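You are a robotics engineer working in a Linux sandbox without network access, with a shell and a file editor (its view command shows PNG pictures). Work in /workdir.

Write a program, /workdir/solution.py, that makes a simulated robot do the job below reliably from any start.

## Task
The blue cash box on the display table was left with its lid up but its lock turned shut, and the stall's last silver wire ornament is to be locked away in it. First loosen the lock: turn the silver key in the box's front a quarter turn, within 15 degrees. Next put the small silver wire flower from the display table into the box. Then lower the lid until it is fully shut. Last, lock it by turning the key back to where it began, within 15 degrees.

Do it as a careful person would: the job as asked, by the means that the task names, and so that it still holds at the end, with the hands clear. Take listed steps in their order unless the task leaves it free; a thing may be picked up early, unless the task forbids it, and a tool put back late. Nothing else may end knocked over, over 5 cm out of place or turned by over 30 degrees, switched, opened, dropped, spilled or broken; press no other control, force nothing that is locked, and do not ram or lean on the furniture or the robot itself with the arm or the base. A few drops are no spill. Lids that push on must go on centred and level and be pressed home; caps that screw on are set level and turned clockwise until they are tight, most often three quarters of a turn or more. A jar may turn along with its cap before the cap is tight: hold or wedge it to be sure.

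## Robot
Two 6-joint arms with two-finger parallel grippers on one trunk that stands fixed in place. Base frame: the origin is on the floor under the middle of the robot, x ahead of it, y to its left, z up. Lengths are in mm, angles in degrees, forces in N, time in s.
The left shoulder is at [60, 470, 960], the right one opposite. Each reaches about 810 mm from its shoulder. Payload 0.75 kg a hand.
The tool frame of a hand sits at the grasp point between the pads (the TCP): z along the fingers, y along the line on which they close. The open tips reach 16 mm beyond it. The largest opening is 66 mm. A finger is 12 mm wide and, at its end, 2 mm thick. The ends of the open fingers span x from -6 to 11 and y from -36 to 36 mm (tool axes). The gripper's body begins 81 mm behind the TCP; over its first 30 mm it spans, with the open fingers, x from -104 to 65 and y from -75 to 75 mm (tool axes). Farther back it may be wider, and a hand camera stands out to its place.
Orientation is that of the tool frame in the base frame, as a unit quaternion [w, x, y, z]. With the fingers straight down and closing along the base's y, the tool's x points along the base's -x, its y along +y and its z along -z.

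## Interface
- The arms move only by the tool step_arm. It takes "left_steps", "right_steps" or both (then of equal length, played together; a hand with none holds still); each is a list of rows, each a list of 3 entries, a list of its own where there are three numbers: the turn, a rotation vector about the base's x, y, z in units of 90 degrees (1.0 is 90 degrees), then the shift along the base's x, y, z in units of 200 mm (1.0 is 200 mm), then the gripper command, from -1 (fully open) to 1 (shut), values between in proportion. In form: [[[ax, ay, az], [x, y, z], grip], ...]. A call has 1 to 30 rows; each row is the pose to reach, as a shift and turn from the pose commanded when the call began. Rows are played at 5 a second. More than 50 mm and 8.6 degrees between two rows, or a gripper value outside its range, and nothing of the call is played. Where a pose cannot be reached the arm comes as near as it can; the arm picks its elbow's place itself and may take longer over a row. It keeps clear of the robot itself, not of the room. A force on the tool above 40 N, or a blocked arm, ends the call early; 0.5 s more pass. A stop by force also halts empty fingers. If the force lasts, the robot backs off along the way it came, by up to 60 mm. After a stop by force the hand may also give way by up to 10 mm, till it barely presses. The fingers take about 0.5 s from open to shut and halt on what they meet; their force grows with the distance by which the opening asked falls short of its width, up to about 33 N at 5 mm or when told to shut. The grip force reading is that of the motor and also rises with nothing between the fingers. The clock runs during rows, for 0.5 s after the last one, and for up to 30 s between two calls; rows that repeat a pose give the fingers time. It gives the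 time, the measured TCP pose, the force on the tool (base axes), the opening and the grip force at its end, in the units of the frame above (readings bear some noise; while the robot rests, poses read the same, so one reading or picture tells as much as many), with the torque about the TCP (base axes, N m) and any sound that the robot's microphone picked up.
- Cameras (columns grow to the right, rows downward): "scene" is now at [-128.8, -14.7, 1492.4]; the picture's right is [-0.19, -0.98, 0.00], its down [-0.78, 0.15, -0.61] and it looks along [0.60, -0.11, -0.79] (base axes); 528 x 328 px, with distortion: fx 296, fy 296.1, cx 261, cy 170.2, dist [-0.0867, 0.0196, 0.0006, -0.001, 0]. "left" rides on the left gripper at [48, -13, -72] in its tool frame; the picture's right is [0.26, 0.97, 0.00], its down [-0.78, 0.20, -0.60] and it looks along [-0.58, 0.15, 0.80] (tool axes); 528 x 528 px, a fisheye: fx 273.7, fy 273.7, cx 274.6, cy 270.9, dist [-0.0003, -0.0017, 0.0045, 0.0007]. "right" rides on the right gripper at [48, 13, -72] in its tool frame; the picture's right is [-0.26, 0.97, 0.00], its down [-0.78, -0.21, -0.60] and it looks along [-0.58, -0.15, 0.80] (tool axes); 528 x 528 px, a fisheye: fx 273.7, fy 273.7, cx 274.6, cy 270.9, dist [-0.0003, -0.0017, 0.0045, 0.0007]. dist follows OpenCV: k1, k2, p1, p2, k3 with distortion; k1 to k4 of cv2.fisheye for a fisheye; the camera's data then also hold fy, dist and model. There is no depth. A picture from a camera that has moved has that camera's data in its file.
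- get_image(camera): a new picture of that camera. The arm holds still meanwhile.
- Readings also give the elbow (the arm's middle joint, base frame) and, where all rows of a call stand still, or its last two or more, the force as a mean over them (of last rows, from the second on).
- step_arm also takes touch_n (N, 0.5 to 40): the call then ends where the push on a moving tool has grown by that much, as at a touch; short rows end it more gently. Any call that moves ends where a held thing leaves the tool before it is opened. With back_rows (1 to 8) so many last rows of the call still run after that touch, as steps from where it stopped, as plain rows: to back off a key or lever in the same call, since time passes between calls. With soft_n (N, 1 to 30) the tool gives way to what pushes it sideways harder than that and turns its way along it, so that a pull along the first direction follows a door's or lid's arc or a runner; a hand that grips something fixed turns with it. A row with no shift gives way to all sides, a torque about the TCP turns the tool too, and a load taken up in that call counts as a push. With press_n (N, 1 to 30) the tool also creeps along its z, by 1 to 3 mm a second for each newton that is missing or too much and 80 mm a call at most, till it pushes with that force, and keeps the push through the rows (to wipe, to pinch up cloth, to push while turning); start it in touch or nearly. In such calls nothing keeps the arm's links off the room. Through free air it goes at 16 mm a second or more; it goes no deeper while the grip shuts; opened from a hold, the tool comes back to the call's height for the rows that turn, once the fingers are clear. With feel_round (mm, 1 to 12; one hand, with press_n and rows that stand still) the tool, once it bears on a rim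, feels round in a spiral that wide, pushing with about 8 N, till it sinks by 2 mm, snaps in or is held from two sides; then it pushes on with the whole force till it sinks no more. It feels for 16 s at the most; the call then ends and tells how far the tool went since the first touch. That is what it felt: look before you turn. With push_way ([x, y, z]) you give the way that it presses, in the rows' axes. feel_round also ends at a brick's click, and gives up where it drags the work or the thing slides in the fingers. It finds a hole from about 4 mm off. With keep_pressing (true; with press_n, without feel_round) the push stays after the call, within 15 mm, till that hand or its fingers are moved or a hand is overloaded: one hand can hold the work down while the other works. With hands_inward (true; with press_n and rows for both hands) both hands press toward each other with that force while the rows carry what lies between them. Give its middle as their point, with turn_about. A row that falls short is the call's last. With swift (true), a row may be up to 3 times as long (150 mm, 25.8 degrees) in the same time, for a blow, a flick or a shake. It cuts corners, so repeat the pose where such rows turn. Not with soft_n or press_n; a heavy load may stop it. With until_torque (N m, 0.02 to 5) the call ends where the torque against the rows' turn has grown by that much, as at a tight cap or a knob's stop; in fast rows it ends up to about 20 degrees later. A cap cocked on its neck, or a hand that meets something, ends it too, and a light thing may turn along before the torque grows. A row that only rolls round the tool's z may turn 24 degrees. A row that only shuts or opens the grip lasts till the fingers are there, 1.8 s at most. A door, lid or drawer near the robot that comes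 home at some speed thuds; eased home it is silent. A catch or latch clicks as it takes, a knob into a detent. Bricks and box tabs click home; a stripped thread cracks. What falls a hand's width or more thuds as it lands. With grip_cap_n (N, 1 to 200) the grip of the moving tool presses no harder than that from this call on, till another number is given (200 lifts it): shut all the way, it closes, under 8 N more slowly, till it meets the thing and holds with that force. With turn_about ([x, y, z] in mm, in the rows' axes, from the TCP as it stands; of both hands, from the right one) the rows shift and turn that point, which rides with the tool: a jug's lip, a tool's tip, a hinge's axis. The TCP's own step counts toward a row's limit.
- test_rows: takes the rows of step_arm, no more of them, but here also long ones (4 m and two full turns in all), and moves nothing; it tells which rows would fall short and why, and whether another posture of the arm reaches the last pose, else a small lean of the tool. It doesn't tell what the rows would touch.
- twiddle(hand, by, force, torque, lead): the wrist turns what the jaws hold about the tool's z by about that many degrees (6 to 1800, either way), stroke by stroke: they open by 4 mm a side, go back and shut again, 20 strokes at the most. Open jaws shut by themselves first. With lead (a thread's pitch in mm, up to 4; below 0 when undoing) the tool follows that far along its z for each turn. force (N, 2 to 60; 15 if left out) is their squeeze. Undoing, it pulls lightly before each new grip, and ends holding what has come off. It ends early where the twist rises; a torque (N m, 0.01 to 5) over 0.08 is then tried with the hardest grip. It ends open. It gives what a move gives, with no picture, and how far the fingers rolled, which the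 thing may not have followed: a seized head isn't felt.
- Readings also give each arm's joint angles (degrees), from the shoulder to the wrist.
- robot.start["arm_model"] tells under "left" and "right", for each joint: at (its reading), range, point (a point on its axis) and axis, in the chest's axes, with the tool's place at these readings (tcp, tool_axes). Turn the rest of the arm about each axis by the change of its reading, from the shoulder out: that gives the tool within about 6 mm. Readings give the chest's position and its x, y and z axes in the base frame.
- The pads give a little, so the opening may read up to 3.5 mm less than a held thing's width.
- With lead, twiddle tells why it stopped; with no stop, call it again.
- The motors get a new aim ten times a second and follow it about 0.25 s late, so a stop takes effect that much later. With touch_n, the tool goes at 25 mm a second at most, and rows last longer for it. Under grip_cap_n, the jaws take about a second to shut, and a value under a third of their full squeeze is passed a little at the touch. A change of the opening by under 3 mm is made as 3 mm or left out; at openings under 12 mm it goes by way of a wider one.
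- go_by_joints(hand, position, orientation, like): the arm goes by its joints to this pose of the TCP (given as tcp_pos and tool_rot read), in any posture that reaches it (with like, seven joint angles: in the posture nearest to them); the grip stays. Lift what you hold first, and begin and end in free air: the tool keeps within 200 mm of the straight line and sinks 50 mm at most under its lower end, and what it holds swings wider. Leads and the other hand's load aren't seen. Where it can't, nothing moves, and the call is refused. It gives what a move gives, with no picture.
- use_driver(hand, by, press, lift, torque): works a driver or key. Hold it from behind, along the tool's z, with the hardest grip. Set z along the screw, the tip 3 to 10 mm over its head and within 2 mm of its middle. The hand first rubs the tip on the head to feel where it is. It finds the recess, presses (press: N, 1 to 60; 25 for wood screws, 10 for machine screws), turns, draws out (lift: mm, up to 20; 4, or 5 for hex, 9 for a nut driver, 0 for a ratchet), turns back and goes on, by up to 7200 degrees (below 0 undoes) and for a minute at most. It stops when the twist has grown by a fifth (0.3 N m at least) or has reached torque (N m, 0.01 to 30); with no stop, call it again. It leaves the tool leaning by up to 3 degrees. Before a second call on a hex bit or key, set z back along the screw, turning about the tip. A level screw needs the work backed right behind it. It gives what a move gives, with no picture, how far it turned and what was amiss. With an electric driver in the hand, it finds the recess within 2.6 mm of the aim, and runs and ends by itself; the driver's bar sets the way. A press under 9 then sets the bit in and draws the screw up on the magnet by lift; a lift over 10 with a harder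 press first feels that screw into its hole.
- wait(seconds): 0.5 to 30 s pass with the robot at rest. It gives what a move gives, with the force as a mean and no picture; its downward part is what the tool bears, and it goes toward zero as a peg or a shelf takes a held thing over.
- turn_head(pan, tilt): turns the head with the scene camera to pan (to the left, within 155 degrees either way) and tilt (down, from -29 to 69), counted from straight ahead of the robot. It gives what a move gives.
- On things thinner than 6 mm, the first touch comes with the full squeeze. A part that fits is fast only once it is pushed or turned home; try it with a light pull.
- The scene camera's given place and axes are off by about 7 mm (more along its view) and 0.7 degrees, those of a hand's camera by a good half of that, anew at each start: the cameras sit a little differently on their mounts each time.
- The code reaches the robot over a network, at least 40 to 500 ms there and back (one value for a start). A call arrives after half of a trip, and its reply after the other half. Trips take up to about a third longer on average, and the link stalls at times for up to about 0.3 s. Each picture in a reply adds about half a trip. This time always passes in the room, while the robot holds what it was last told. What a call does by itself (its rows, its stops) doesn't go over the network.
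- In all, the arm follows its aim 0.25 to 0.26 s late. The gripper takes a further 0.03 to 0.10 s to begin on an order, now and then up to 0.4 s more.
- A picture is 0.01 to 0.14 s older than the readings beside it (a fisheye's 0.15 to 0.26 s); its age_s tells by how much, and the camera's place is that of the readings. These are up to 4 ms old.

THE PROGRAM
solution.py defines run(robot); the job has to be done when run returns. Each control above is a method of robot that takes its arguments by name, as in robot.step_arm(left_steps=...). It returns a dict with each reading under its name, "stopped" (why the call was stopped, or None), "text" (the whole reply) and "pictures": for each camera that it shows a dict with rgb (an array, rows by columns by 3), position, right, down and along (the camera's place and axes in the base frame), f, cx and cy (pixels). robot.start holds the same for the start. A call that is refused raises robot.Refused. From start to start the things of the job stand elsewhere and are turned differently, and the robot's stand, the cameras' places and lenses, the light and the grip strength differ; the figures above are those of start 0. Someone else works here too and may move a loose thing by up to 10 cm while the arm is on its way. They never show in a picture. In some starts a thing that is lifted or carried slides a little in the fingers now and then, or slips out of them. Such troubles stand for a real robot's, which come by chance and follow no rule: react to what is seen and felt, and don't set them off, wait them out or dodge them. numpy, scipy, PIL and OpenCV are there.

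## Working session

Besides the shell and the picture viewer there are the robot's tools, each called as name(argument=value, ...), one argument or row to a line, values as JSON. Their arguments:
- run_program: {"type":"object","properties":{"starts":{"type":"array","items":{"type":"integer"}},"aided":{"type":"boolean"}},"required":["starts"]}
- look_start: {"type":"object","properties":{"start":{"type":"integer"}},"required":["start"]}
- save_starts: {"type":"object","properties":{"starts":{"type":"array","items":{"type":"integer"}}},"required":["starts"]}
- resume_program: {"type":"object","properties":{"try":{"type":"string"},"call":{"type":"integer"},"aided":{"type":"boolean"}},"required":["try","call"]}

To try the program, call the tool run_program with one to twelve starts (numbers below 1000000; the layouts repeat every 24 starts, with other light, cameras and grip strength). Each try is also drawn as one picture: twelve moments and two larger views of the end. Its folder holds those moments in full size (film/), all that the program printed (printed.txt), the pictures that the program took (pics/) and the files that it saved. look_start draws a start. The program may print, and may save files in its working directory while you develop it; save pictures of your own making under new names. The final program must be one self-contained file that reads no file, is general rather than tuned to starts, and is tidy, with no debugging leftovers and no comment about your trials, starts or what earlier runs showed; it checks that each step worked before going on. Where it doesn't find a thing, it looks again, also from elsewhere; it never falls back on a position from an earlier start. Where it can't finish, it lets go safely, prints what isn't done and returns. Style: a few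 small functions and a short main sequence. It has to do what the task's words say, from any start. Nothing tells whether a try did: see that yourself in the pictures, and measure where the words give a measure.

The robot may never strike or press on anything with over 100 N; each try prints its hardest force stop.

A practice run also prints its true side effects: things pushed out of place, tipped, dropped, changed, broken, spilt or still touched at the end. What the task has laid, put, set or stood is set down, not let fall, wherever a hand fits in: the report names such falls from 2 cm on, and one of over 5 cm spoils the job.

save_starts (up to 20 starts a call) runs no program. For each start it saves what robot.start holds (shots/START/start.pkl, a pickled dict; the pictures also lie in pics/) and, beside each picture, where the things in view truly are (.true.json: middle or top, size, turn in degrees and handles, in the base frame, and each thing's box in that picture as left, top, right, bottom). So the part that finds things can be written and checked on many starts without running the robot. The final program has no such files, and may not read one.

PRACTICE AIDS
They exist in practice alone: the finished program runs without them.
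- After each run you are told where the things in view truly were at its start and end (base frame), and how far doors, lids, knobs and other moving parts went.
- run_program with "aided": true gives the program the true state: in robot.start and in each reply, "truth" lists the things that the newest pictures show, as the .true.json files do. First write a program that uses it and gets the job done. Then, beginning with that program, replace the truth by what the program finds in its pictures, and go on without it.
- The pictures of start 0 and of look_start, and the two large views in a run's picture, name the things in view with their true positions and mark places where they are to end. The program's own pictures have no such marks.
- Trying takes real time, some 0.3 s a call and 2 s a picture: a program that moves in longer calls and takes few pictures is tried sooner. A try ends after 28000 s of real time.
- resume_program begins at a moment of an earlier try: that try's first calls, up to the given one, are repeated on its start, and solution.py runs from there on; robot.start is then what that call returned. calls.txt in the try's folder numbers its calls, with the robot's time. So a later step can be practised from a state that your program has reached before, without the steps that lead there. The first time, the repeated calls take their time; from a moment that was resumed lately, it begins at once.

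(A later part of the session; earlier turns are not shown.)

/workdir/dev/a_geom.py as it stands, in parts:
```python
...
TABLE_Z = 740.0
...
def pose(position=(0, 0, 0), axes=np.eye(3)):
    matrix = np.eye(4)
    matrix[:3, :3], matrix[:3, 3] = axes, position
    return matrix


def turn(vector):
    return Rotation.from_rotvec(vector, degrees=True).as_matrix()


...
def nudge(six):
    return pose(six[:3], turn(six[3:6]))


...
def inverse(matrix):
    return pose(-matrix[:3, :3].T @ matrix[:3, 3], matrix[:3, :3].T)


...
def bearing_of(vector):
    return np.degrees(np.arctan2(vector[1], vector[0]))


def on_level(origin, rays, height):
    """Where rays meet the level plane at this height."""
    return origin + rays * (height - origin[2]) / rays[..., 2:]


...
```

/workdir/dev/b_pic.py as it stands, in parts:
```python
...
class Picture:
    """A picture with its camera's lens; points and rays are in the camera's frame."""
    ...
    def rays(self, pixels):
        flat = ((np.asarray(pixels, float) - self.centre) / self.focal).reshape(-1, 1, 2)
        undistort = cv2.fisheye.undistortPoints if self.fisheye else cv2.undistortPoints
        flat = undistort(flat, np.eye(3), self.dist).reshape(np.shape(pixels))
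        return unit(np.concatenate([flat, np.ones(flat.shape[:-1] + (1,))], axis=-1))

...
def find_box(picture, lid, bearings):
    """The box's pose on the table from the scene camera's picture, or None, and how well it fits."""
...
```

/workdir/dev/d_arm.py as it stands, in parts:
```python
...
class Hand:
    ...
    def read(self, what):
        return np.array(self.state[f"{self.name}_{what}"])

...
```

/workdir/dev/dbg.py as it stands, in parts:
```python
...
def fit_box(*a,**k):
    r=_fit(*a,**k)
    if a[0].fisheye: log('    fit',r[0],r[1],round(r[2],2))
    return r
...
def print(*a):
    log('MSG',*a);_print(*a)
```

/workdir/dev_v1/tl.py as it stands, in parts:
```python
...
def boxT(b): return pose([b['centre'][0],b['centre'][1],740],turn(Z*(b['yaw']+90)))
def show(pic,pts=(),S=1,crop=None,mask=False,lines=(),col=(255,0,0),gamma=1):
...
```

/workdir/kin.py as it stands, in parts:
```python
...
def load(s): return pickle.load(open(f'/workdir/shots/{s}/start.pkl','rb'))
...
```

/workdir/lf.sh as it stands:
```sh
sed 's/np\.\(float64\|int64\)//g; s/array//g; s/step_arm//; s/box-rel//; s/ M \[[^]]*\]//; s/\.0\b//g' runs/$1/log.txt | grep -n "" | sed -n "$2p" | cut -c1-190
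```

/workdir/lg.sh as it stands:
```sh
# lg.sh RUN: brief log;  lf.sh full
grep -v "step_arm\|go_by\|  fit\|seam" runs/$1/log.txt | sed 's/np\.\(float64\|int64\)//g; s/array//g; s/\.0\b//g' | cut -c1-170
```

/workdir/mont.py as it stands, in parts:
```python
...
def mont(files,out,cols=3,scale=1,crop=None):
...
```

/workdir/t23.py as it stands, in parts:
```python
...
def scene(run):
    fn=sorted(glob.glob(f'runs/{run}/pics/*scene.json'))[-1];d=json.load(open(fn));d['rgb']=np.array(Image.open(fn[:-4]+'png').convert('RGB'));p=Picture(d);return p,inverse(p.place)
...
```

View /workdir/view/a.png

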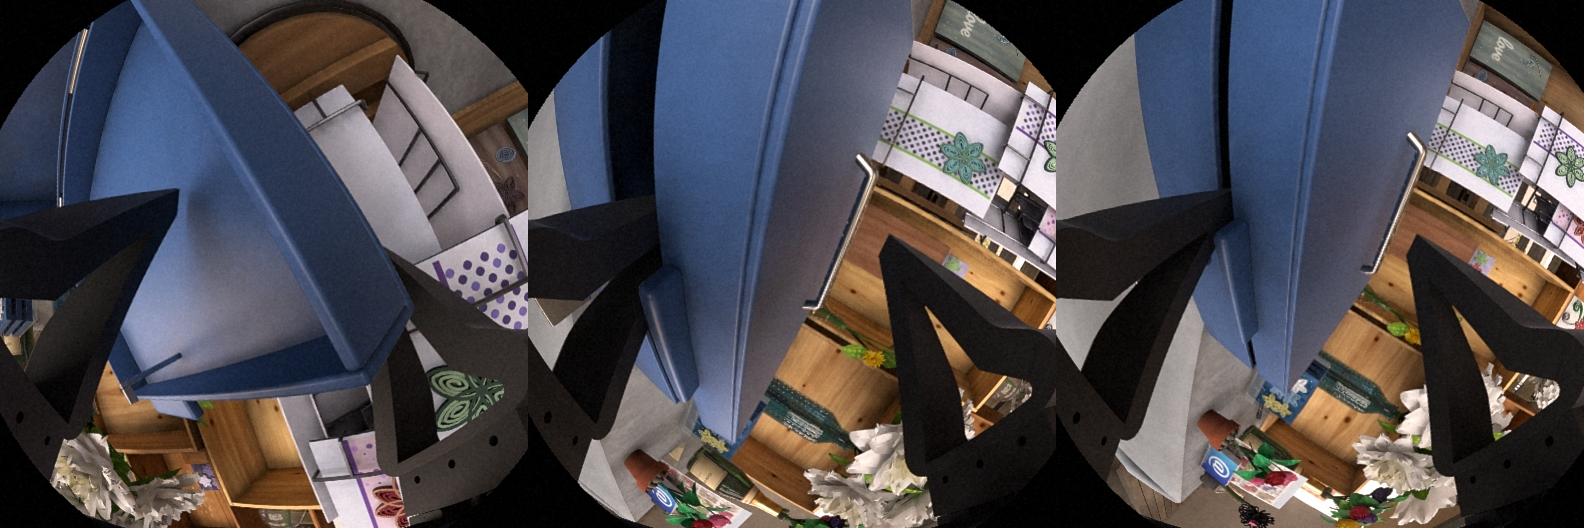

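```bash
cd /workdir && cat runs/018_start116/pics/005_scene.json; cat > t48.py <<'EOF'
for f in ('a_geom','b_pic','c_find','d_arm','e_plan','tl'): exec(open(f'/workdir/dev/{f}.py').read())
import json
def ldp(f):
    d=json.load(open(f[:-3]+'json'));d['rgb']=np.array(Image.open(f).convert('RGB'));return d
if __name__=='__main__':
  out=[]
  for f in sys.argv[1:]:
    p=Picture(ldp(f));print(find_box(p,105,range(-60,61,20))[1])
    out+=[show(p,S=2)[:450,150:900],np.array(Image.fromarray((np.clip(p.blue,-1,1)*127+128).astype(np.uint8)).convert('RGB').resize((1056,656)))[:450,150:900]]
  mont(out,'view/a.png',2,1)
EOF
python3 t48.py runs/018_start116/pics/005_scene.png runs/018_start116/pics/011_scene.png; for d in runs/01[78]*; do grep -A1 "seam" $d/log.txt | grep -m1 fit; done
```

```text
{"position": [-122.7, -0.0, 1498.8], "right": [0.0004, -1.0, 0.0], "down": [-0.7429, -0.0003, -0.6694], "along": [0.6694, 0.0003, -0.7429], "f": 298.7, "cx": 261.0, "cy": 170.2, "fy": 298.8, "dist": [-0.0867, 0.0196, 0.0006, -0.001, 0], "model": "radial", "age_s": 0.084}0
98.61333333333334
    fit [-5.1 -1.  12.4  1.9 -0.6  0.2] 102 0.8
    fit [ 6.3 -4.2  2.5  0.8  0.9  0.7] 148 0.91
    fit [-8.5 12.6 17.6  1.9  1.4  0.1] 101 0.88
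    fit [-6.5  9.1 -1.6 -1.8 -1.5 -1.6] 95 0.82
    fit [ 6.6 -1.4 -2.4 -0.2  0.1  0. ] 130 0.83
    fit [ 7.3 -7.7  4.7  1.1  3.9  1.1] 138 0.85
    fit [ 0.2 17.8  0.1 -2.9  0.   6.2] 37 0.27
    fit [ 3.6 -8.6 -5.  -0.2  1.  -0.7] 148 0.91
    fit [-3.7 -5.5  7.8  1.6  1.5  0.2] 115 0.83
    fit [-11.3   6.4   4.2  -1.   -4.5  -0.8] 95 0.83
    fit [ 0.7 -4.7  1.  -0.4  3.2 -0.8] 30 0.19
    fit [ 9.4  0.1  2.9 -1.   0.1 -1.5] 134 0.86
```

View /workdir/view/a.png

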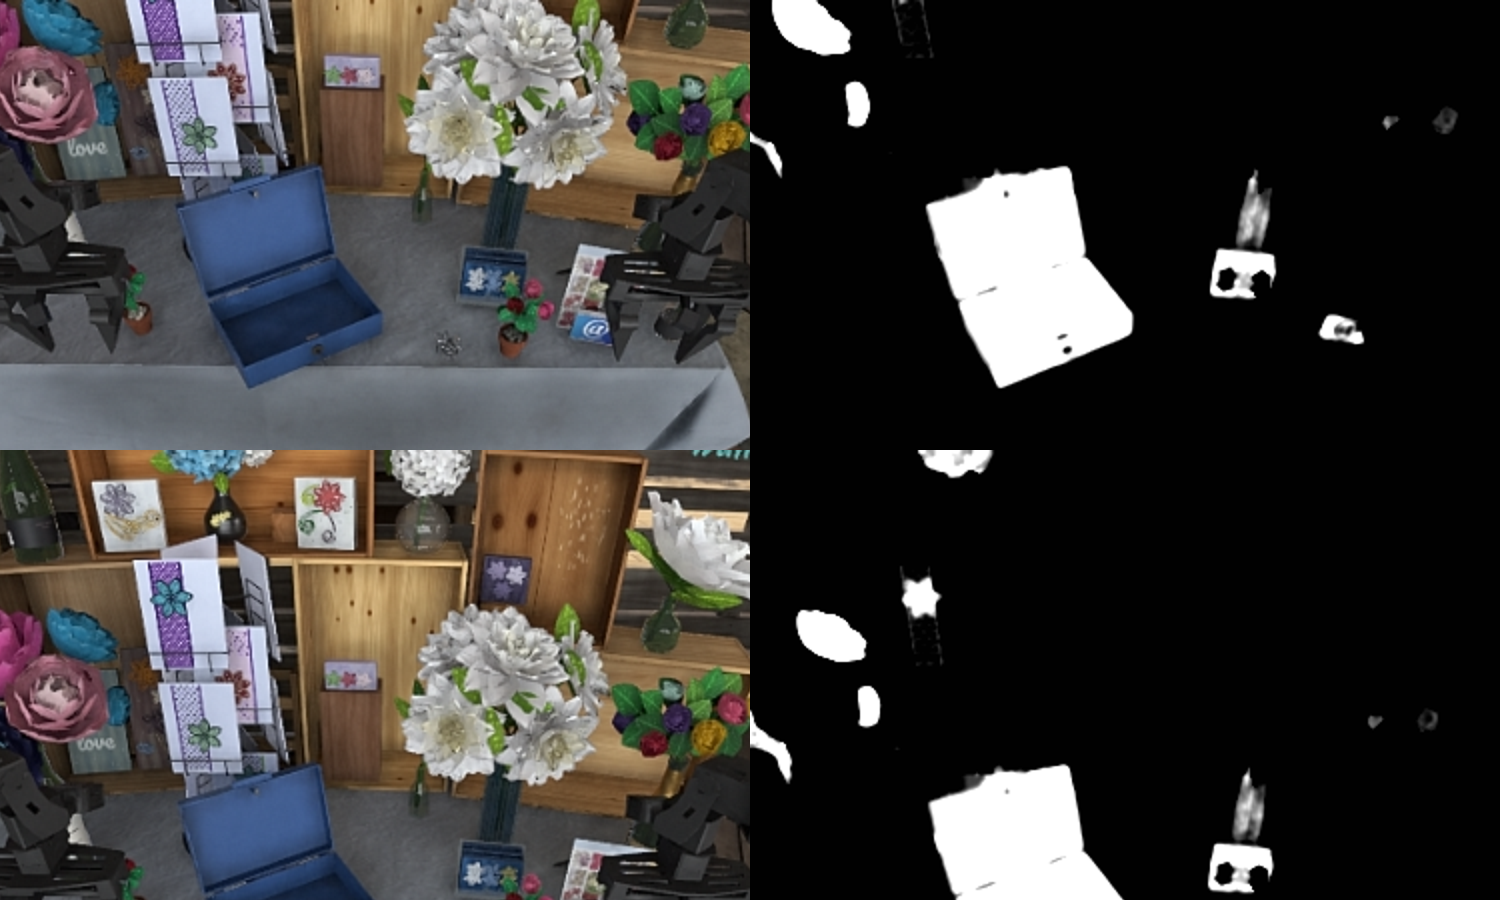

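```bash
cd /workdir && cat > t49.py <<'EOF'
exec(open('t48.py').read().split("if __name__")[0])
import re
np.set_printoptions(precision=1)
def fb(picture, lid, bearings,spread):
    _, _, stats, middles = cv2.connectedComponentsWithStats((picture.blue > 0).astype(np.uint8))
    paint = np.array([45.0, 0, 70]) if lid > 45 else np.array([0, 0, 50.0])
    res=[]
    for k,blob in enumerate(1 + np.argsort(-stats[1:, cv2.CC_STAT_AREA])[:3]):
        ray = picture.place[:3, :3] @ picture.rays(middles[blob])
        if ray[2] > -0.2: continue
        middle = on_level(picture.place[:3, 3], ray, TABLE_Z + paint[2])
        for bearing in bearings:
            guess = pose(middle, turn(Z * bearing)) @ pose(-paint)
            six, count, share = fit_box(picture, lambda s: inverse(picture.place) @ guess @ nudge(s), lid,np.array(spread), (18, 12, 8, 5, 3, 2))
            res.append((count*share,count,share,guess@nudge(six),k))
    return max(res,key=lambda r:r[0]),max([r[0] for r in res if r[4]>0],default=0)
for d in sorted(glob.glob('runs/01[678]*'))[int(sys.argv[1])::2]:
    f=sorted(glob.glob(d+'/pics/*scene.png'))[1]
    h=pickle.load(open(glob.glob(d+'/h01*')[0],'rb'));B=boxT([t for t in h['truth'] if t['name']=='cash box'][0])@pose(-3*X)
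    p=Picture(ldp(f));line=d[5:]
    for sp in ([60,60,.05,.05,.05,25],[60,60,10,.05,.05,25],[60,60,10,.7,.7,25]):
        r,o=fb(p,105,(0,20,40),sp)
        line+=f" | {r[1]} {r[2]:.2f} o{o:.0f} {(r[3]-B)[:3,3]} {bearing_of(r[3][:3,0])-bearing_of(B[:3,0]):.1f}"
    print(line,flush=True)
EOF
(python3 t49.py 0 > /tmp/a0.txt 2>&1 &  python3 t49.py 1 > /tmp/a1.txt 2>&1; wait); sort /tmp/a0.txt /tmp/a1.txt
```

```text
016_start48 | 235 0.80 o24 [ 2.4  8.5 -0. ] -0.4 | 236 0.80 o32 [ 8.1  9.3 -5.5] -0.5 | 240 0.81 o39 [ 5.7  8.9 -4.2] -0.4
016_start50 | 278 0.78 o19 [-8.5 -3.7 -0. ] 0.3 | 291 0.82 o28 [-3.4 -2.8 -5.1] 0.3 | 314 0.85 o35 [-2.7 -3.4 -5.5] -0.1
016_start51 | 211 0.67 o23 [23.7 12.1 -0. ] -1.1 | 213 0.69 o29 [27.4 12.1 -4.2] -0.9 | 242 0.72 o38 [25.8 11.5 -3.1] -1.6
016_start52 | 231 0.68 o25 [14.5  8.5  0. ] 1.0 | 246 0.72 o24 [9.9 7.9 4.4] 0.7 | 246 0.72 o23 [7.8 8.1 5.4] 1.1
016_start53 | 229 0.62 o9 [-1.6 12.1 -0. ] 1.2 | 311 0.84 o14 [ 10.8  16.4 -16.2] 1.1 | 311 0.84 o36 [  9.2  16.  -15.3] 1.2
016_start54 | 304 0.82 o19 [ 24.8 -17.1   0. ] -0.3 | 310 0.84 o27 [ 22.9 -17.3   2. ] -0.3 | 312 0.84 o14 [ 23.4 -17.5   1.8] -0.6
016_start55 | 307 0.83 o16 [-1.6 11.4  0. ] 1.2 | 310 0.84 o39 [-3.6 11.1  2.1] 1.2 | 313 0.84 o40 [-3.8 10.4  2. ] 0.7
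016_start56 | 272 0.77 o20 [7.3 0.5 0. ] 0.4 | 280 0.77 o21 [ 3.9 -0.1  3.5] 0.4 | 303 0.82 o23 [ 3.7 -1.3  3.2] -0.4
016_start57 | 311 0.84 o22 [12.9  6.4 -0. ] 0.9 | 308 0.83 o36 [15.   7.  -1.8] 0.9 | 309 0.83 o45 [16.   6.9 -2.3] 0.7
016_start58 | 304 0.82 o19 [ 7.7 -2.8 -0. ] -0.8 | 305 0.82 o31 [11.  -2.3 -3.5] -0.8 | 312 0.84 o25 [12.2 -2.7 -4.1] -1.3
016_start60 | 189 0.64 o21 [19.  11.1  0. ] -1.9 | 227 0.77 o27 [ 3.9  7.  12.1] -0.9 | 236 0.81 o37 [ 2.9  7.  12.4] -0.3
016_start71 | 227 0.77 o20 [16.1 -4.   0. ] -0.5 | 251 0.85 o34 [ 7.9 -5.5  7.4] -0.3 | 245 0.84 o24 [ 7.5 -5.5  7.6] -0.2
017_start1 | 235 0.75 o24 [ 11.2 -14.9   0. ] -0.8 | 251 0.80 o37 [  6.8 -15.7   4.3] -0.8 | 249 0.79 o39 [  3.5 -16.6   6. ] -1.2
017_start48 | 221 0.75 o25 [ 2.5  8.6 -0. ] -0.5 | 228 0.77 o32 [ 9.   9.3 -6.4] -0.6 | 236 0.80 o38 [ 7.   9.  -5.2] -0.5
017_start52 | 226 0.66 o22 [14.3  8.1  0. ] 1.0 | 239 0.70 o30 [10.2  7.6  4. ] 0.8 | 250 0.72 o28 [7.4 8.  5.3] 1.4
017_start71 | 227 0.77 o20 [15.9 -4.   0. ] -0.5 | 252 0.86 o26 [ 7.9 -5.5  7.4] -0.3 | 247 0.85 o24 [ 7.5 -5.5  7.7] -0.1
018_start109 | 249 0.67 o18 [-6.1 -0.2 -0. ] -0.2 | 305 0.82 o29 [  5.8   3.5 -14.1] -0.1 | 307 0.82 o39 [  5.4   3.7 -14.2] 0.2
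018_start110 | 282 0.81 o35 [13.3 -0.4  0. ] 0.3 | 282 0.81 o32 [12.4 -0.5  0.8] 0.2 | 314 0.85 o35 [14.  -0.9 -0.1] -0.1
018_start111 | 300 0.81 o29 [ 11.8 -17.8  -0. ] -1.6 | 331 0.89 o26 [ 20.9 -16.   -8.6] -1.6 | 332 0.89 o38 [ 21.5 -16.3  -8.7] -1.9
018_start112 | 249 0.80 o21 [-5.4 17.4 -0. ] 0.7 | 252 0.81 o22 [-3.7 17.9 -1.9] 0.6 | 255 0.83 o24 [-3.1 18.2 -2.2] 0.6
018_start114 | 313 0.84 o18 [ 3.8 -0.7 -0. ] -0.9 | 316 0.85 o37 [10.   0.6 -6. ] -0.8 | 314 0.84 o36 [10.7  0.2 -6.5] -1.2
018_start116 | 129 0.43 o36 [ 7.9  7.1 -0. ] -0.9 | 224 0.75 o33 [ 19.9   8.9 -14.1] -0.9 | 225 0.75 o34 [ 18.7   8.9 -13.4] -0.6
018_start43 | 321 0.87 o12 [ -5.5 -10.7  -0. ] -0.1 | 318 0.86 o29 [ -3.4 -10.2  -2.1] -0.1 | 318 0.86 o36 [ -3.  -10.4  -2.2] -0.4
018_start53 | 231 0.62 o12 [-1.9 11.9 -0. ] 1.2 | 307 0.83 o12 [ 10.1  16.1 -16.2] 1.1 | 306 0.82 o36 [  8.5  15.8 -15.3] 1.3
018_start54 | 309 0.83 o23 [ 24.7 -16.9   0. ] -0.3 | 312 0.84 o19 [ 22.5 -17.2   1.9] -0.4 | 315 0.85 o26 [ 22.7 -17.4   1.8] -0.7
018_start57 | 303 0.81 o19 [12.6  6.3 -0. ] 1.0 | 303 0.81 o33 [14.2  6.7 -1.4] 1.0 | 303 0.81 o44 [14.8  6.5 -1.6] 0.7
018_start60 | 193 0.66 o18 [17.3  9.6  0. ] -1.2 | 238 0.81 o28 [ 4.4  7.7 11.8] -1.0 | 241 0.82 o30 [ 4.   7.8 11.9] -0.4
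018_start71 | 231 0.79 o24 [16.4 -4.2  0. ] -0.4 | 240 0.82 o25 [ 7.3 -5.7  7.8] -0.2 | 235 0.81 o24 [ 6.7 -5.8  8.2] -0.1
```

```bash
cd /workdir && sh lg.sh 018_start109 | sed -n '14,200p' | sed "s/'ox key'.*'flower'/f/; s/'ox lid'.*//" | cut -c1-130
```

```text
    TRUTH {f: [[557, -111, 762], 89, 0], 'sh box': [[586, 145, 768], -70, 0], 
  > find_flower (([ 546.7, -113.9,  740. ]), 86, 1, 0.79) (2.5s)
  photo 6
    TRUTH {f: [[557, -111, 762], 89, 0], 'sh box': [[586, 145, 768], -70, 0], 
  clutter 1538 3
  > plan_pick [-32.  42.  66.] (1.3s)
  photo 7
    TRUTH {f: [[557, -111, 762], 89, 0], 'sh box': [[586, 145, 768], -70, 0], 
  > find_flower (([ 545.9, -113.1,  743. ]), 90, 1, 0.82) (0.2s)
  photo 8
    TRUTH {f: [[557, -111, 762], 89, 0], 'sh box': [[586, 145, 768], -70, 0], 
  > find_flower (([ 546.9, -113.1,  743. ]), 90, 1, 0.87) (0.3s)
  photo 9
    TRUTH {f: [[557, -111, 762], 89, 0], 'sh box': [[586, 145, 768], -70, 0], 
  > find_flower (([ 547.9, -113.1,  743. ]), 90, 1, 0.89) (0.3s)
  > plan_release (([562.9,  47.6, 791.6]), 40, 40, (20.5)) (4.1s)
  > plan_pick [-16.  48.  66.] (0.8s)
  > plan_aside 48 (33.7s)
  photo 10
    TRUTH {f: [[613, -2, 763], -164, 2], 'sh box': [[593, 158, 768], -70, 0], 
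MSG Putting the flower in: the flower is not in the box yet
  locate True (([584.5, 161.7, 740. ]), (19.5)) 105
  photo 11
    TRUTH {f: [[613, -2, 762], -164, 0], 'sh box': [[594, 163, 768], -70, 0], 
  locate False (([584.5, 161.7, 740. ]), (19.5)) 105
  > find_flower (([604. ,  -1.8, 740. ]), -169, 1, 0.79) (2.1s)
  photo 12
    TRUTH {f: [[613, -2, 762], -164, 0], 'sh box': [[594, 163, 768], -70, 0], 
  clutter 2072 3
  > plan_pick [-22.  42.  66.] (0.6s)
  photo 13
    TRUTH {f: [[613, -2, 762], -164, 0], 'sh box': [[594, 163, 768], -70, 0], 
  > find_flower (([620.9,   6.5, 749. ]), -165, 1, 0.74) (0.2s)
  photo 14
    TRUTH {f: [[613, -2, 762], -164, 0], 'sh box': [[594, 163, 768], -70, 0], 
  > find_flower (([622.9,   3.5, 749. ]), -161, 1, 0.8) (0.2s)
  photo 15
    TRUTH {f: [[618, -10, 762], -171, 0], 'sh box': [[607, 145, 768], -65, 0], 
      like 0.53
      like 0.53
      like 0.53
      like 0.53
      like 0.53
      like 0.54
      like 0.54
      like 0.53
      like 0.53
  > find_flower None (0.2s)
MSG Putting the flower in: the flower is not where it was
  locate False (([584.5, 161.7, 740. ]), (19.5)) 105
  locate False (([584.5, 161.7, 740. ]), (19.5)) 105
  locate False (([584.5, 161.7, 740. ]), (19.5)) 105
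  locate True (([600. , 145.6, 740. ]), (25)) 105
  photo 16
    TRUTH {f: [[618, -10, 762], -171, 0], 'sh box': [[607, 145, 768], -65, 0], 
  locate False (([600. , 145.6, 740. ]), (25)) 105
  > find_flower (([610.9,  -9.5, 740. ]), -176, 1, 0.64) (2.1s)
  photo 17
    TRUTH {f: [[618, -10, 762], -171, 0], 'sh box': [[607, 145, 768], -65, 0], 
  clutter 1844 3
  > plan_pick [-28.  48.  66.] (0.5s)
  photo 18
    TRUTH {f: [[618, -10, 762], -171, 0], 'sh box': [[607, 145, 768], -65, 0], 
      like 0.49
      like 0.49
      like 0.48
      like 0.47
      like 0.47
      like 0.47
      like 0.47
      like 0.46
      like 0.47
  > find_flower None (0.2s)
MSG Putting the flower in: the flower is not where it was
  locate False (([600. , 145.6, 740. ]), (25)) 105
  locate False (([600. , 145.6, 740. ]), (25)) 105
  locate False (([600. , 145.6, 740. ]), (25)) 105
  locate False (([600. , 145.6, 740. ]), (25)) 105
  locate False (([600. , 145.6, 740. ]), (25)) 105
  locate False (([600. , 145.6, 740. ]), (25)) 105
MSG Putting the flower in: the box is nowhere to be seen
  locate False (([600. , 145.6, 740. ]), (25)) 105
  locate False (([600. , 145.6, 740. ]), (25)) 105
  locate True (([2382.5, 1085.6,  740. ]), (20.5)) 105
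  photo 19
    TRUTH {f: [[618, -10, 762], -171, 0], 'sh box': [[607, 145, 768], -65, 0], 
  locate False (([2382.5, 1085.6,  740. ]), (20.5)) 105
  > find_flower (([609.9,   0.5, 740. ]), -176, 1, 0.68) (2.0s)
  photo 20
    TRUTH {f: [[618, -10, 762], -171, 0], 'sh box': [[607, 145, 768], -65, 0], 
  clutter 20855 3
  > plan_pick [-22.   42.   53.6] (2.0s)
  photo 21
    TRUTH {f: [[618, -10, 762], -171, 0], 'sh box': [[607, 145, 768], -65, 0], 
      like 0.52
      like 0.52
      like 0.53
      like 0.53
      like 0.53
      like 0.53
      like 0.53
      like 0.54
      like 0.54
  > find_flower None (0.2s)
MSG Putting the flower in: the flower is not where it was
  locate False (([2382.5, 1085.6,  740. ]), (20.5)) 105
  locate False (([2382.5, 1085.6,  740. ]), (20.5)) 105
  locate False (([2382.5, 1085.6,  740. ]), (20.5)) 105
  locate True (([599.7, 144.8, 740. ]), (25)) 105
  photo 22
    TRUTH {f: [[618, -10, 762], -171, 0], 'sh box': [[607, 145, 768], -65, 0], 
  locate False (([599.7, 144.8, 740. ]), (25)) 105
  > find_flower (([611.9,  -9.5, 740. ]), -176, 1, 0.63) (2.0s)
  photo 23
    TRUTH {f: [[618, -10, 762], -171, 0], 'sh box': [[607, 145, 768], -65, 0], 
  clutter 1388 3
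  > plan_pick [-22.  42.  66.] (0.5s)
  photo 24
    TRUTH {f: [[618, -10, 762], -171, 0], 'sh box': [[607, 145, 768], -65, 0], 
      like 0.39
      like 0.4
      like 0.41
      like 0.42
      like 0.43
      like 0.43
      like 0.43
      like 0.44
      like 0.44
  > find_flower None (0.2s)
MSG Putting the flower in: the flower is not where it was
  locate False (([599.7, 144.8, 740. ]), (25)) 105
  locate False (([599.7, 144.8, 740. ]), (25)) 105
  locate True (([2395.3, 1090.6,  740. ]), (20.6)) 105
  photo 25
    TRUTH {f: [[618, -10, 762], -171, 0], 'sh box': [[607, 145, 768], -65, 0], 
  locate True (([2392.9, 1089.8,  740. ]), (20.6)) 105
  > find_flower (([609.9,   0.5, 740. ]), -176, 1, 0.67) (2.1s)
  photo 26
    TRUTH {f: [[618, -10, 762], -171, 0], 'sh box': [[607, 145, 768], -65, 0], 
  clutter 20437 3
  > plan_pick [-22.   42.   53.6] (2.5s)
  photo 27
    TRUTH {f: [[618, -10, 762], -171, 0], 'sh box': [[607, 145, 768], -65, 0], 
      like 0.53
      like 0.52
      like 0.52
      like 0.51
      like 0.5
      like 0.5
      like 0.51
      like 0.5
      like 0.51
  > find_flower None (0.2s)
MSG Putting the flower in: the flower is not where it was
MSG Not done: Putting the flower in
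MSG Not done: Shutting the lid
MSG Not done: Locking the box
```

View /workdir/runs/018_start109/film.png

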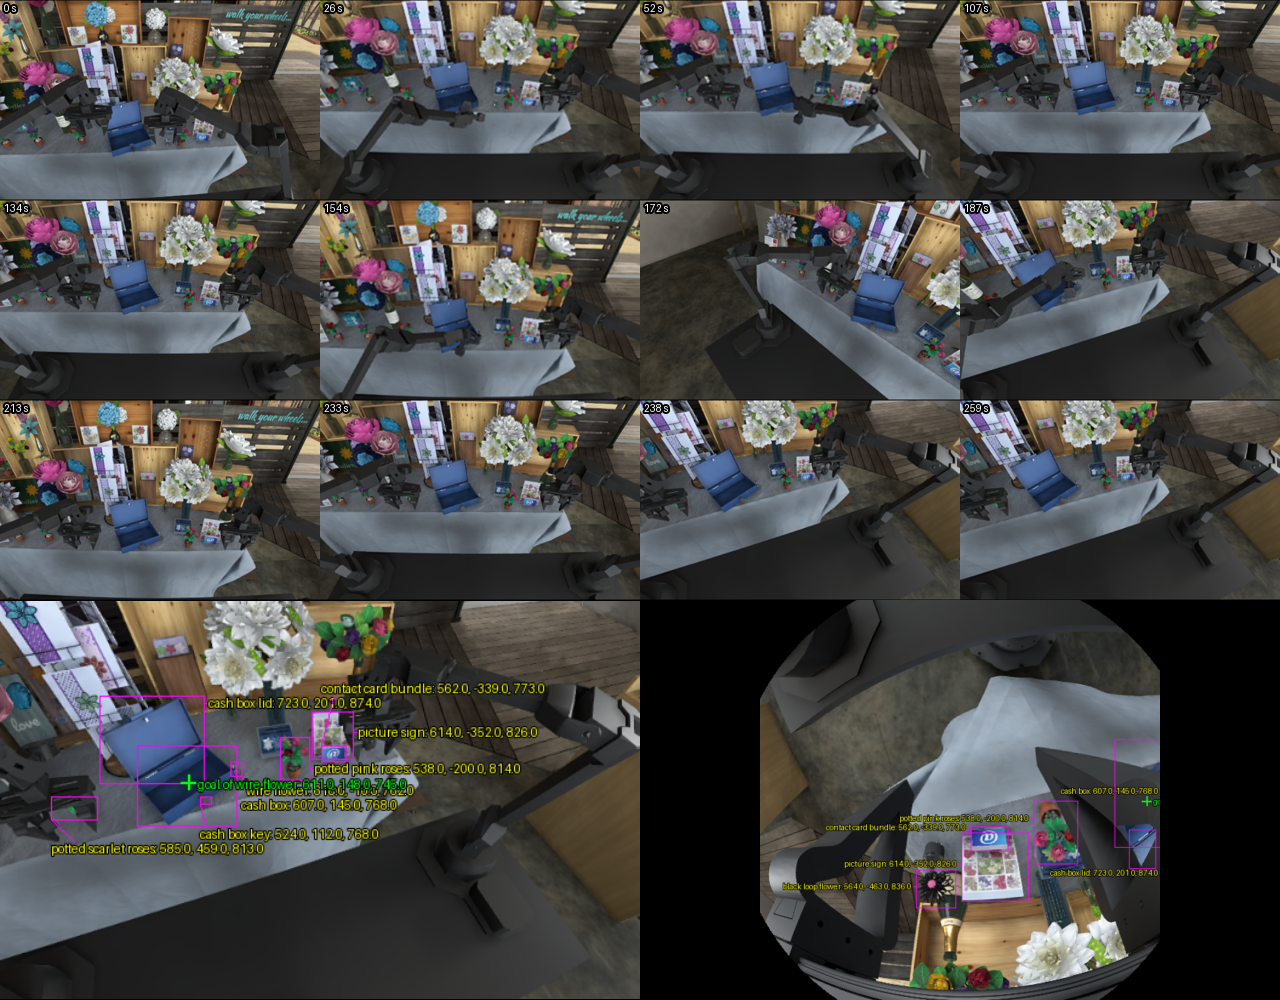

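```bash
cd /workdir && for s in 53 54 57 43 71; do echo == $s; grep -h "> plan_[pra]\|MSG\|'grip_cap_n': 12\|TRUTH\|stopped" runs/018_start$s/log.txt | sed 's/np\.\(float64\|int64\)//g; s/array//g; s/\.0\b//g' | sed "s/'ox key'.*'flower'/f/; s/'ox lid': [^ ]*//; s/, ' roses': \[\[[56][83]5.*//; s/step_arm.*\] w/w/; s/ F .*//" | sed "s/, *' roses': \[\[538, -2[05]0, 814\], -90, 0\]}//; s/, *$//; s/, *, *' roses.*585.*//" | uniq | cut -c1-150 | head -44; done
```

```text
== 53
    TRUTH {f: [[620, -60, 762], 110, 0], 'sh box': [[586, 145, 768], -70, 0],  ' roses': [[585, 459, 813], -90, 0]}
    TRUTH {f: [[620, -60, 762], 110, 0], 'sh box': [[585, 146, 768], -70, 0],  ' roses': [[585, 459, 813], -90, 0]}
    TRUTH {f: [[620, -60, 762], 110, 0], 'sh box': [[585, 146, 768], -70, 0]
  > plan_pick [16. 48. 66.] (0.7s)
    TRUTH {f: [[620, -60, 762], 110, 0], 'sh box': [[585, 146, 768], -70, 0]
  [52.6] r w 47.8 9.6
  > plan_release (([567.4,  59.9, 791.5]), 39, 40, (14.5)) (4.0s)
  > plan_pick [-20.   48.   63.7] (1.1s)
  > plan_aside 11 (30.7s)
    TRUTH {f: [[542, -62, 771], 121, 1], 'sh box': [[585, 146, 768], -70, 0],  ' roses': [[537, -199, 814], -79, 0]}
MSG Putting the flower in: the flower is not in the box yet
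    TRUTH {f: [[543, -62, 762], 121, 0], 'sh box': [[585, 146, 768], -70, 0],  ' roses': [[585, 459, 813], -90, 0]}
    TRUTH {f: [[543, -62, 762], 121, 0], 'sh box': [[585, 146, 768], -70, 0],  ' roses': [[537, -199, 814], -79, 0]}
  > plan_pick [-14.   48.   65.6] (1.2s)
    TRUTH {f: [[543, -62, 762], 121, 0], 'sh box': [[585, 146, 768], -70, 0],  ' roses': [[585, 459, 813], -90, 0]}
    TRUTH {f: [[543, -62, 762], 121, 0], 'sh box': [[585, 146, 768], -70, 0],  ' roses': [[537, -199, 814], -79, 0]}
  [119.9] r w 6 13.9
  > plan_release (([563. ,  53. , 793.6]), 41, 41, (1)) (4.0s)
    TRUTH {f: [[553, 32, 856], -135, 9], 'sh box': [[585, 146, 768], -70, 0],  ' roses': [[537, -199, 814], -79, 0]}
    TRUTH {f: [[570, 47, 830], -135, 9], 'sh box': [[585, 146, 768], -70, 0],  ' roses': [[537, -199, 814], -79, 0]}
    TRUTH {f: [[570, 45, 768], -136, 9], 'sh box': [[585, 146, 768], -70, 0],  ' roses': [[537, -199, 814], -79, 0]}
    TRUTH {f: [[571, 46, 764], -136, 0], 'sh box': [[585, 146, 768], -70, 0],  ' roses': [[537, -199, 814], -79, 0]}
    TRUTH {f: [[571, 46, 764], -136, 0], 'sh box': [[585, 146, 768], -70, 0],  ' roses': [[585, 459, 813], -90, 0]}
    TRUTH {f: [[571, 45, 764], -136, 0], 'sh box': [[585, 145, 768], -70, 0],  ' roses': [[537, -199, 814], -79, 0]}
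    TRUTH {f: [[571, 45, 764], -136, 0], 'sh box': [[585, 145, 768], -70, 0],  ' roses': [[585, 459, 813], -90, 0]}
== 54
    TRUTH {f: [[594, -158, 762], 78, 0], 'sh box': [[578, 87, 768], -75, 0]
    TRUTH {f: [[594, -158, 762], 78, 0], 'sh box': [[578, 87, 768], -75, 0],  ' roses': [[585, 409, 813], -90, 0]}
    TRUTH {f: [[594, -158, 762], 78, 0], 'sh box': [[578, 87, 768], -75, 0]
  > plan_pick [-32.  42.  66.] (1.5s)
    TRUTH {f: [[594, -158, 762], 78, 0], 'sh box': [[578, 87, 768], -75, 0]
  [61] r w 21.1 0.1
  > plan_release (([585. , -14.6, 779.7]), 35, 51, (4)) (4.0s)
  > plan_pick [-38.  48.  66.] (1.7s)
  > plan_aside -7 (28.5s)
    TRUTH {f: [[553, -140, 763], 144, 4], 'sh box': [[578, 87, 768], -75, 0]
MSG Putting the flower in: the flower is not in the box yet
    TRUTH {f: [[553, -140, 762], 143, 0], 'sh box': [[578, 87, 768], -75, 0],  ' roses': [[585, 409, 813], -90, 0]}
    TRUTH {f: [[553, -140, 762], 143, 0], 'sh box': [[578, 87, 768], -75, 0]
  > plan_pick [-14.  56.  66.] (1.8s)
    TRUTH {f: [[553, -140, 762], 143, 0], 'sh box': [[578, 87, 768], -75, 0]
  [128.4] r w 7.9 20.7
  > plan_release (([574.8, -25.4, 783.2]), 34, 56, (1)) (3.6s)
    TRUTH {f: [[550, -15, 852], -141, 1], 'sh box': [[578, 87, 768], -75, 0]
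    TRUTH {f: [[562, -4, 834], -141, 3], 'sh box': [[578, 87, 768], -75, 0]
    TRUTH {f: [[561, -5, 765], -142, 2], 'sh box': [[578, 87, 768], -75, 0]
    TRUTH {f: [[562, -5, 764], -142, 0], 'sh box': [[577, 87, 768], -75, 0]
    TRUTH {f: [[562, -5, 764], -142, 0], 'sh box': [[577, 87, 768], -75, 0],  ' roses': [[585, 409, 813], -90, 0]}
    TRUTH {f: [[562, -5, 764], -141, 0], 'sh box': [[577, 87, 768], -75, 0]
    TRUTH {f: [[562, -6, 764], -141, 0], 'sh box': [[577, 87, 768], -75, 0],  ' roses': [[585, 409, 813], -90, 0]}
    TRUTH {f: [[562, -6, 764], -141, 0], 'sh box': [[577, 87, 768], -75, 0]
    TRUTH {f: [[562, -6, 764], -141, 0], 'sh box': [[577, 87, 768], -75, 0],  ' roses': [[585, 409, 813], -90, 0]}
== 57
    TRUTH {f: [[559, -94, 762], 92, 0], 'sh box': [[593, 103, 768], -72, 0],  ' roses': [[585, 409, 813], -90, 0]}
    TRUTH {f: [[559, -94, 762], 92, 0], 'sh box': [[616, 158, 768], -79, 0],  ' roses': [[585, 409, 813], -90, 0]}
MSG Unlocking the box: the box has been moved
    TRUTH {f: [[559, -94, 762], 92, 0], 'sh box': [[616, 158, 768], -79, 0]
    TRUTH {f: [[559, -94, 762], 92, 0], 'sh box': [[617, 158, 768], -78, 0],  ' roses': [[585, 409, 813], -90, 0]}
    TRUTH {f: [[559, -94, 762], 92, 0], 'sh box': [[617, 158, 768], -78, 0]
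  > plan_pick [22. 56. 66.] (1.2s)
    TRUTH {f: [[559, -94, 762], 92, 0], 'sh box': [[617, 158, 768], -78, 0],  ' roses': [[585, 409, 813], -90, 0]}
  [88.6] r w 6 14.1
  > plan_release (([593. ,  63.5, 797.3]), 41, 35, (13)) (6.3s)
    TRUTH {f: [[562, 42, 842], 39, 19], 'sh box': [[617, 158, 768], -78, 0],  ' roses': [[585, 409, 813], -90, 0]}
    TRUTH {f: [[585, 56, 832], 40, 18], 'sh box': [[617, 158, 768], -78, 0],  ' roses': [[585, 409, 813], -90, 0]}
    TRUTH {f: [[581, 58, 784], 40, 19], 'sh box': [[617, 158, 768], -78, 0],  ' roses': [[585, 409, 813], -90, 0]}
    TRUTH {f: [[594, 69, 764], 40, 0], 'sh box': [[617, 158, 768], -78, 0],  ' roses': [[585, 409, 813], -90, 0]}
    TRUTH {f: [[594, 69, 764], 40, 0], 'sh box': [[617, 157, 768], -78, 0]
== 43
    TRUTH {f: [[569, -99, 762], 92, 0], 'sh box': [[582, 155, 768], -66, 0]
    TRUTH {f: [[569, -99, 762], 92, 0], 'sh box': [[582, 155, 768], -66, 0],  ' roses': [[585, 459, 813], -90, 0]}
    TRUTH {f: [[569, -99, 762], 92, 0], 'sh box': [[582, 155, 768], -65, 0],  ' roses': [[585, 459, 813], -90, 0]}
    TRUTH {f: [[569, -99, 762], 92, 0], 'sh box': [[582, 155, 768], -65, 0]
  > plan_pick [-26.  48.  66.] (1.1s)
    TRUTH {f: [[569, -99, 762], 92, 0], 'sh box': [[582, 155, 768], -65, 0]
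  [63.9] r w 9.2 14.3
  > plan_release (([560.6,  36. , 795. ]), 40, 40, (20.5)) (4.4s)
  > plan_pick [-28.  42.  66.] (0.6s)
  > plan_aside 16 (27.6s)
    TRUTH {f: [[540, -57, 765], 175, 1], 'sh box': [[582, 155, 768], -65, 0],  ' roses': [[585, 459, 813], -90, 0]}
MSG Putting the flower in: the flower is not in the box yet
    TRUTH {f: [[539, -58, 762], 175, 0], 'sh box': [[582, 155, 768], -65, 0]
  > plan_pick [-34.   42.   53.6] (0.5s)
    TRUTH {f: [[539, -58, 762], 175, 0], 'sh box': [[582, 155, 768], -65, 0]
  [134] l w 6.9 24.6
  > plan_release (([534.6, 196.4, 782. ]), 21, 42, (1)) (1.2s)
    TRUTH {f: [[537, 201, 854], -149, 3], 'sh box': [[582, 155, 768], -65, 0]
    TRUTH {f: [[553, 210, 825], -149, 1], 'sh box': [[582, 155, 768], -65, 0]
    TRUTH {f: [[552, 210, 766], -150, 0], 'sh box': [[582, 155, 768], -65, 0]
    TRUTH {f: [[551, 209, 764], -149, 0], 'sh box': [[582, 155, 768], -65, 0]
    TRUTH {f: [[551, 209, 764], -149, 0], 'sh box': [[582, 155, 768], -65, 0],  ' roses': [[585, 459, 813], -90, 0]}
    TRUTH {f: [[551, 209, 764], -149, 0], 'sh box': [[582, 154, 768], -65, 0]
    TRUTH {f: [[551, 209, 764], -149, 0], 'sh box': [[582, 154, 768], -65, 0],  ' roses': [[585, 459, 813], -90, 0]}
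    TRUTH {f: [[551, 209, 764], -149, 0], 'sh box': [[582, 154, 768], -65, 0]
    TRUTH {f: [[551, 209, 764], -149, 0], 'sh box': [[582, 154, 768], -65, 0],  ' roses': [[585, 459, 813], -90, 0]}
== 71
    TRUTH {f: [[609, -102, 762], -111, 0], 'sh box': [[641, 98, 768], -57, 0],  ' roses': [[635, 409, 813], -90, 0]}
    TRUTH {f: [[609, -102, 762], -111, 0], 'sh box': [[694, 84, 768], -47, 0],  ' roses': [[635, 409, 813], -90, 0]}
MSG Unlocking the box: the box has been moved
    TRUTH {f: [[609, -102, 762], -111, 0], 'sh box': [[694, 84, 768], -47, 0],  ' roses': [[588, -250, 814], -90, 0]}
  > plan_pick [28. 56. 66.] (1.2s)
    TRUTH {f: [[609, -102, 762], -111, 0], 'sh box': [[694, 84, 768], -47, 0],  ' roses': [[588, -250, 814], -90, 0]}
  [77.9] r w 6.7 23.9
  > plan_release (([728.9, -11.2, 786.1]), 36, 56, inf) (0.5s)
  > plan_pick None (0.3s)
  > plan_aside None (15.2s)
    TRUTH {f: [[612, -99, 767], -146, 1], 'sh box': [[694, 84, 768], -47, 0],  ' roses': [[588, -250, 814], -90, 0]}
MSG Putting the flower in: the inside of the box is out of reach
    TRUTH {f: [[612, -99, 762], -146, 0], 'sh box': [[694, 84, 768], -47, 0],  ' roses': [[588, -250, 814], -90, 0]}
  > plan_pick [22. 48. 66.] (1.5s)
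    TRUTH {f: [[612, -99, 762], -146, 0], 'sh box': [[694, 84, 768], -47, 0],  ' roses': [[588, -250, 814], -90, 0]}
  [132.5] r w 7.9 19.4
  > plan_release (([734.9,  26.7, 778.6]), 29, 49, inf) (0.7s)
  > plan_pick None (0.3s)
  > plan_aside None (8.9s)
    TRUTH {f: [[613, -98, 765], -151, 0], 'sh box': [[694, 84, 768], -47, 0],  ' roses': [[588, -250, 814], -90, 0]}
MSG Putting the flower in: the inside of the box is out of reach
    TRUTH {f: [[613, -99, 762], -152, 0], 'sh box': [[694, 84, 768], -47, 0],  ' roses': [[588, -250, 814], -90, 0]}
  > plan_pick [22. 48. 66.] (1.5s)
    TRUTH {f: [[613, -99, 762], -152, 0], 'sh box': [[694, 84, 768], -47, 0],  ' roses': [[588, -250, 814], -90, 0]}
  [178.9] r w 6.8 23.7
  > plan_release (([738.5,  28.7, 784.1]), 29, 49, inf) (0.3s)
  > plan_pick None (0.3s)
  > plan_aside None (10.2s)
    TRUTH {f: [[613, -96, 766], -152, 1], 'sh box': [[694, 84, 768], -47, 0],  ' roses': [[588, -250, 814], -90, 0]}
MSG Putting the flower in: the inside of the box is out of reach
    TRUTH {f: [[613, -96, 762], -152, 0], 'sh box': [[694, 84, 768], -47, 0],  ' roses': [[588, -250, 814], -90, 0]}
  > plan_pick [22. 48. 66.] (1.5s)
    TRUTH {f: [[613, -96, 762], -152, 0], 'sh box': [[694, 84, 768], -47, 0],  ' roses': [[588, -250, 814], -90, 0]}
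  [224.3] r w 7.4 20.8
  > plan_release (([739.7,  29.2, 781.6]), 29, 49, inf) (0.4s)
  > plan_pick [-22.   42.   65.9] (0.4s)
  > plan_aside 3 (30.6s)
    TRUTH {f: [[605, -5, 764], -151, 1], 'sh box': [[695, 90, 768], -49, 0],  ' roses': [[588, -250, 814], -90, 0]}
MSG Putting the flower in: the flower is not in the box yet
    TRUTH {f: [[603, -1, 762], -155, 0], 'sh box': [[696, 93, 768], -50, 0],  ' roses': [[635, 409, 813], -90, 0]}
  > plan_pick [-22.  42.  65.] (0.5s)
    TRUTH {f: [[603, -1, 762], -155, 0], 'sh box': [[696, 93, 768], -50, 0],  ' roses': [[635, 409, 813], -90, 0]}
    TRUTH {f: [[603, -2, 762], -155, 0], 'sh box': [[696, 93, 768], -50, 0],  ' roses': [[588, -250, 814], -90, 0]}
  [297.1] l w 5.2 13.3
```

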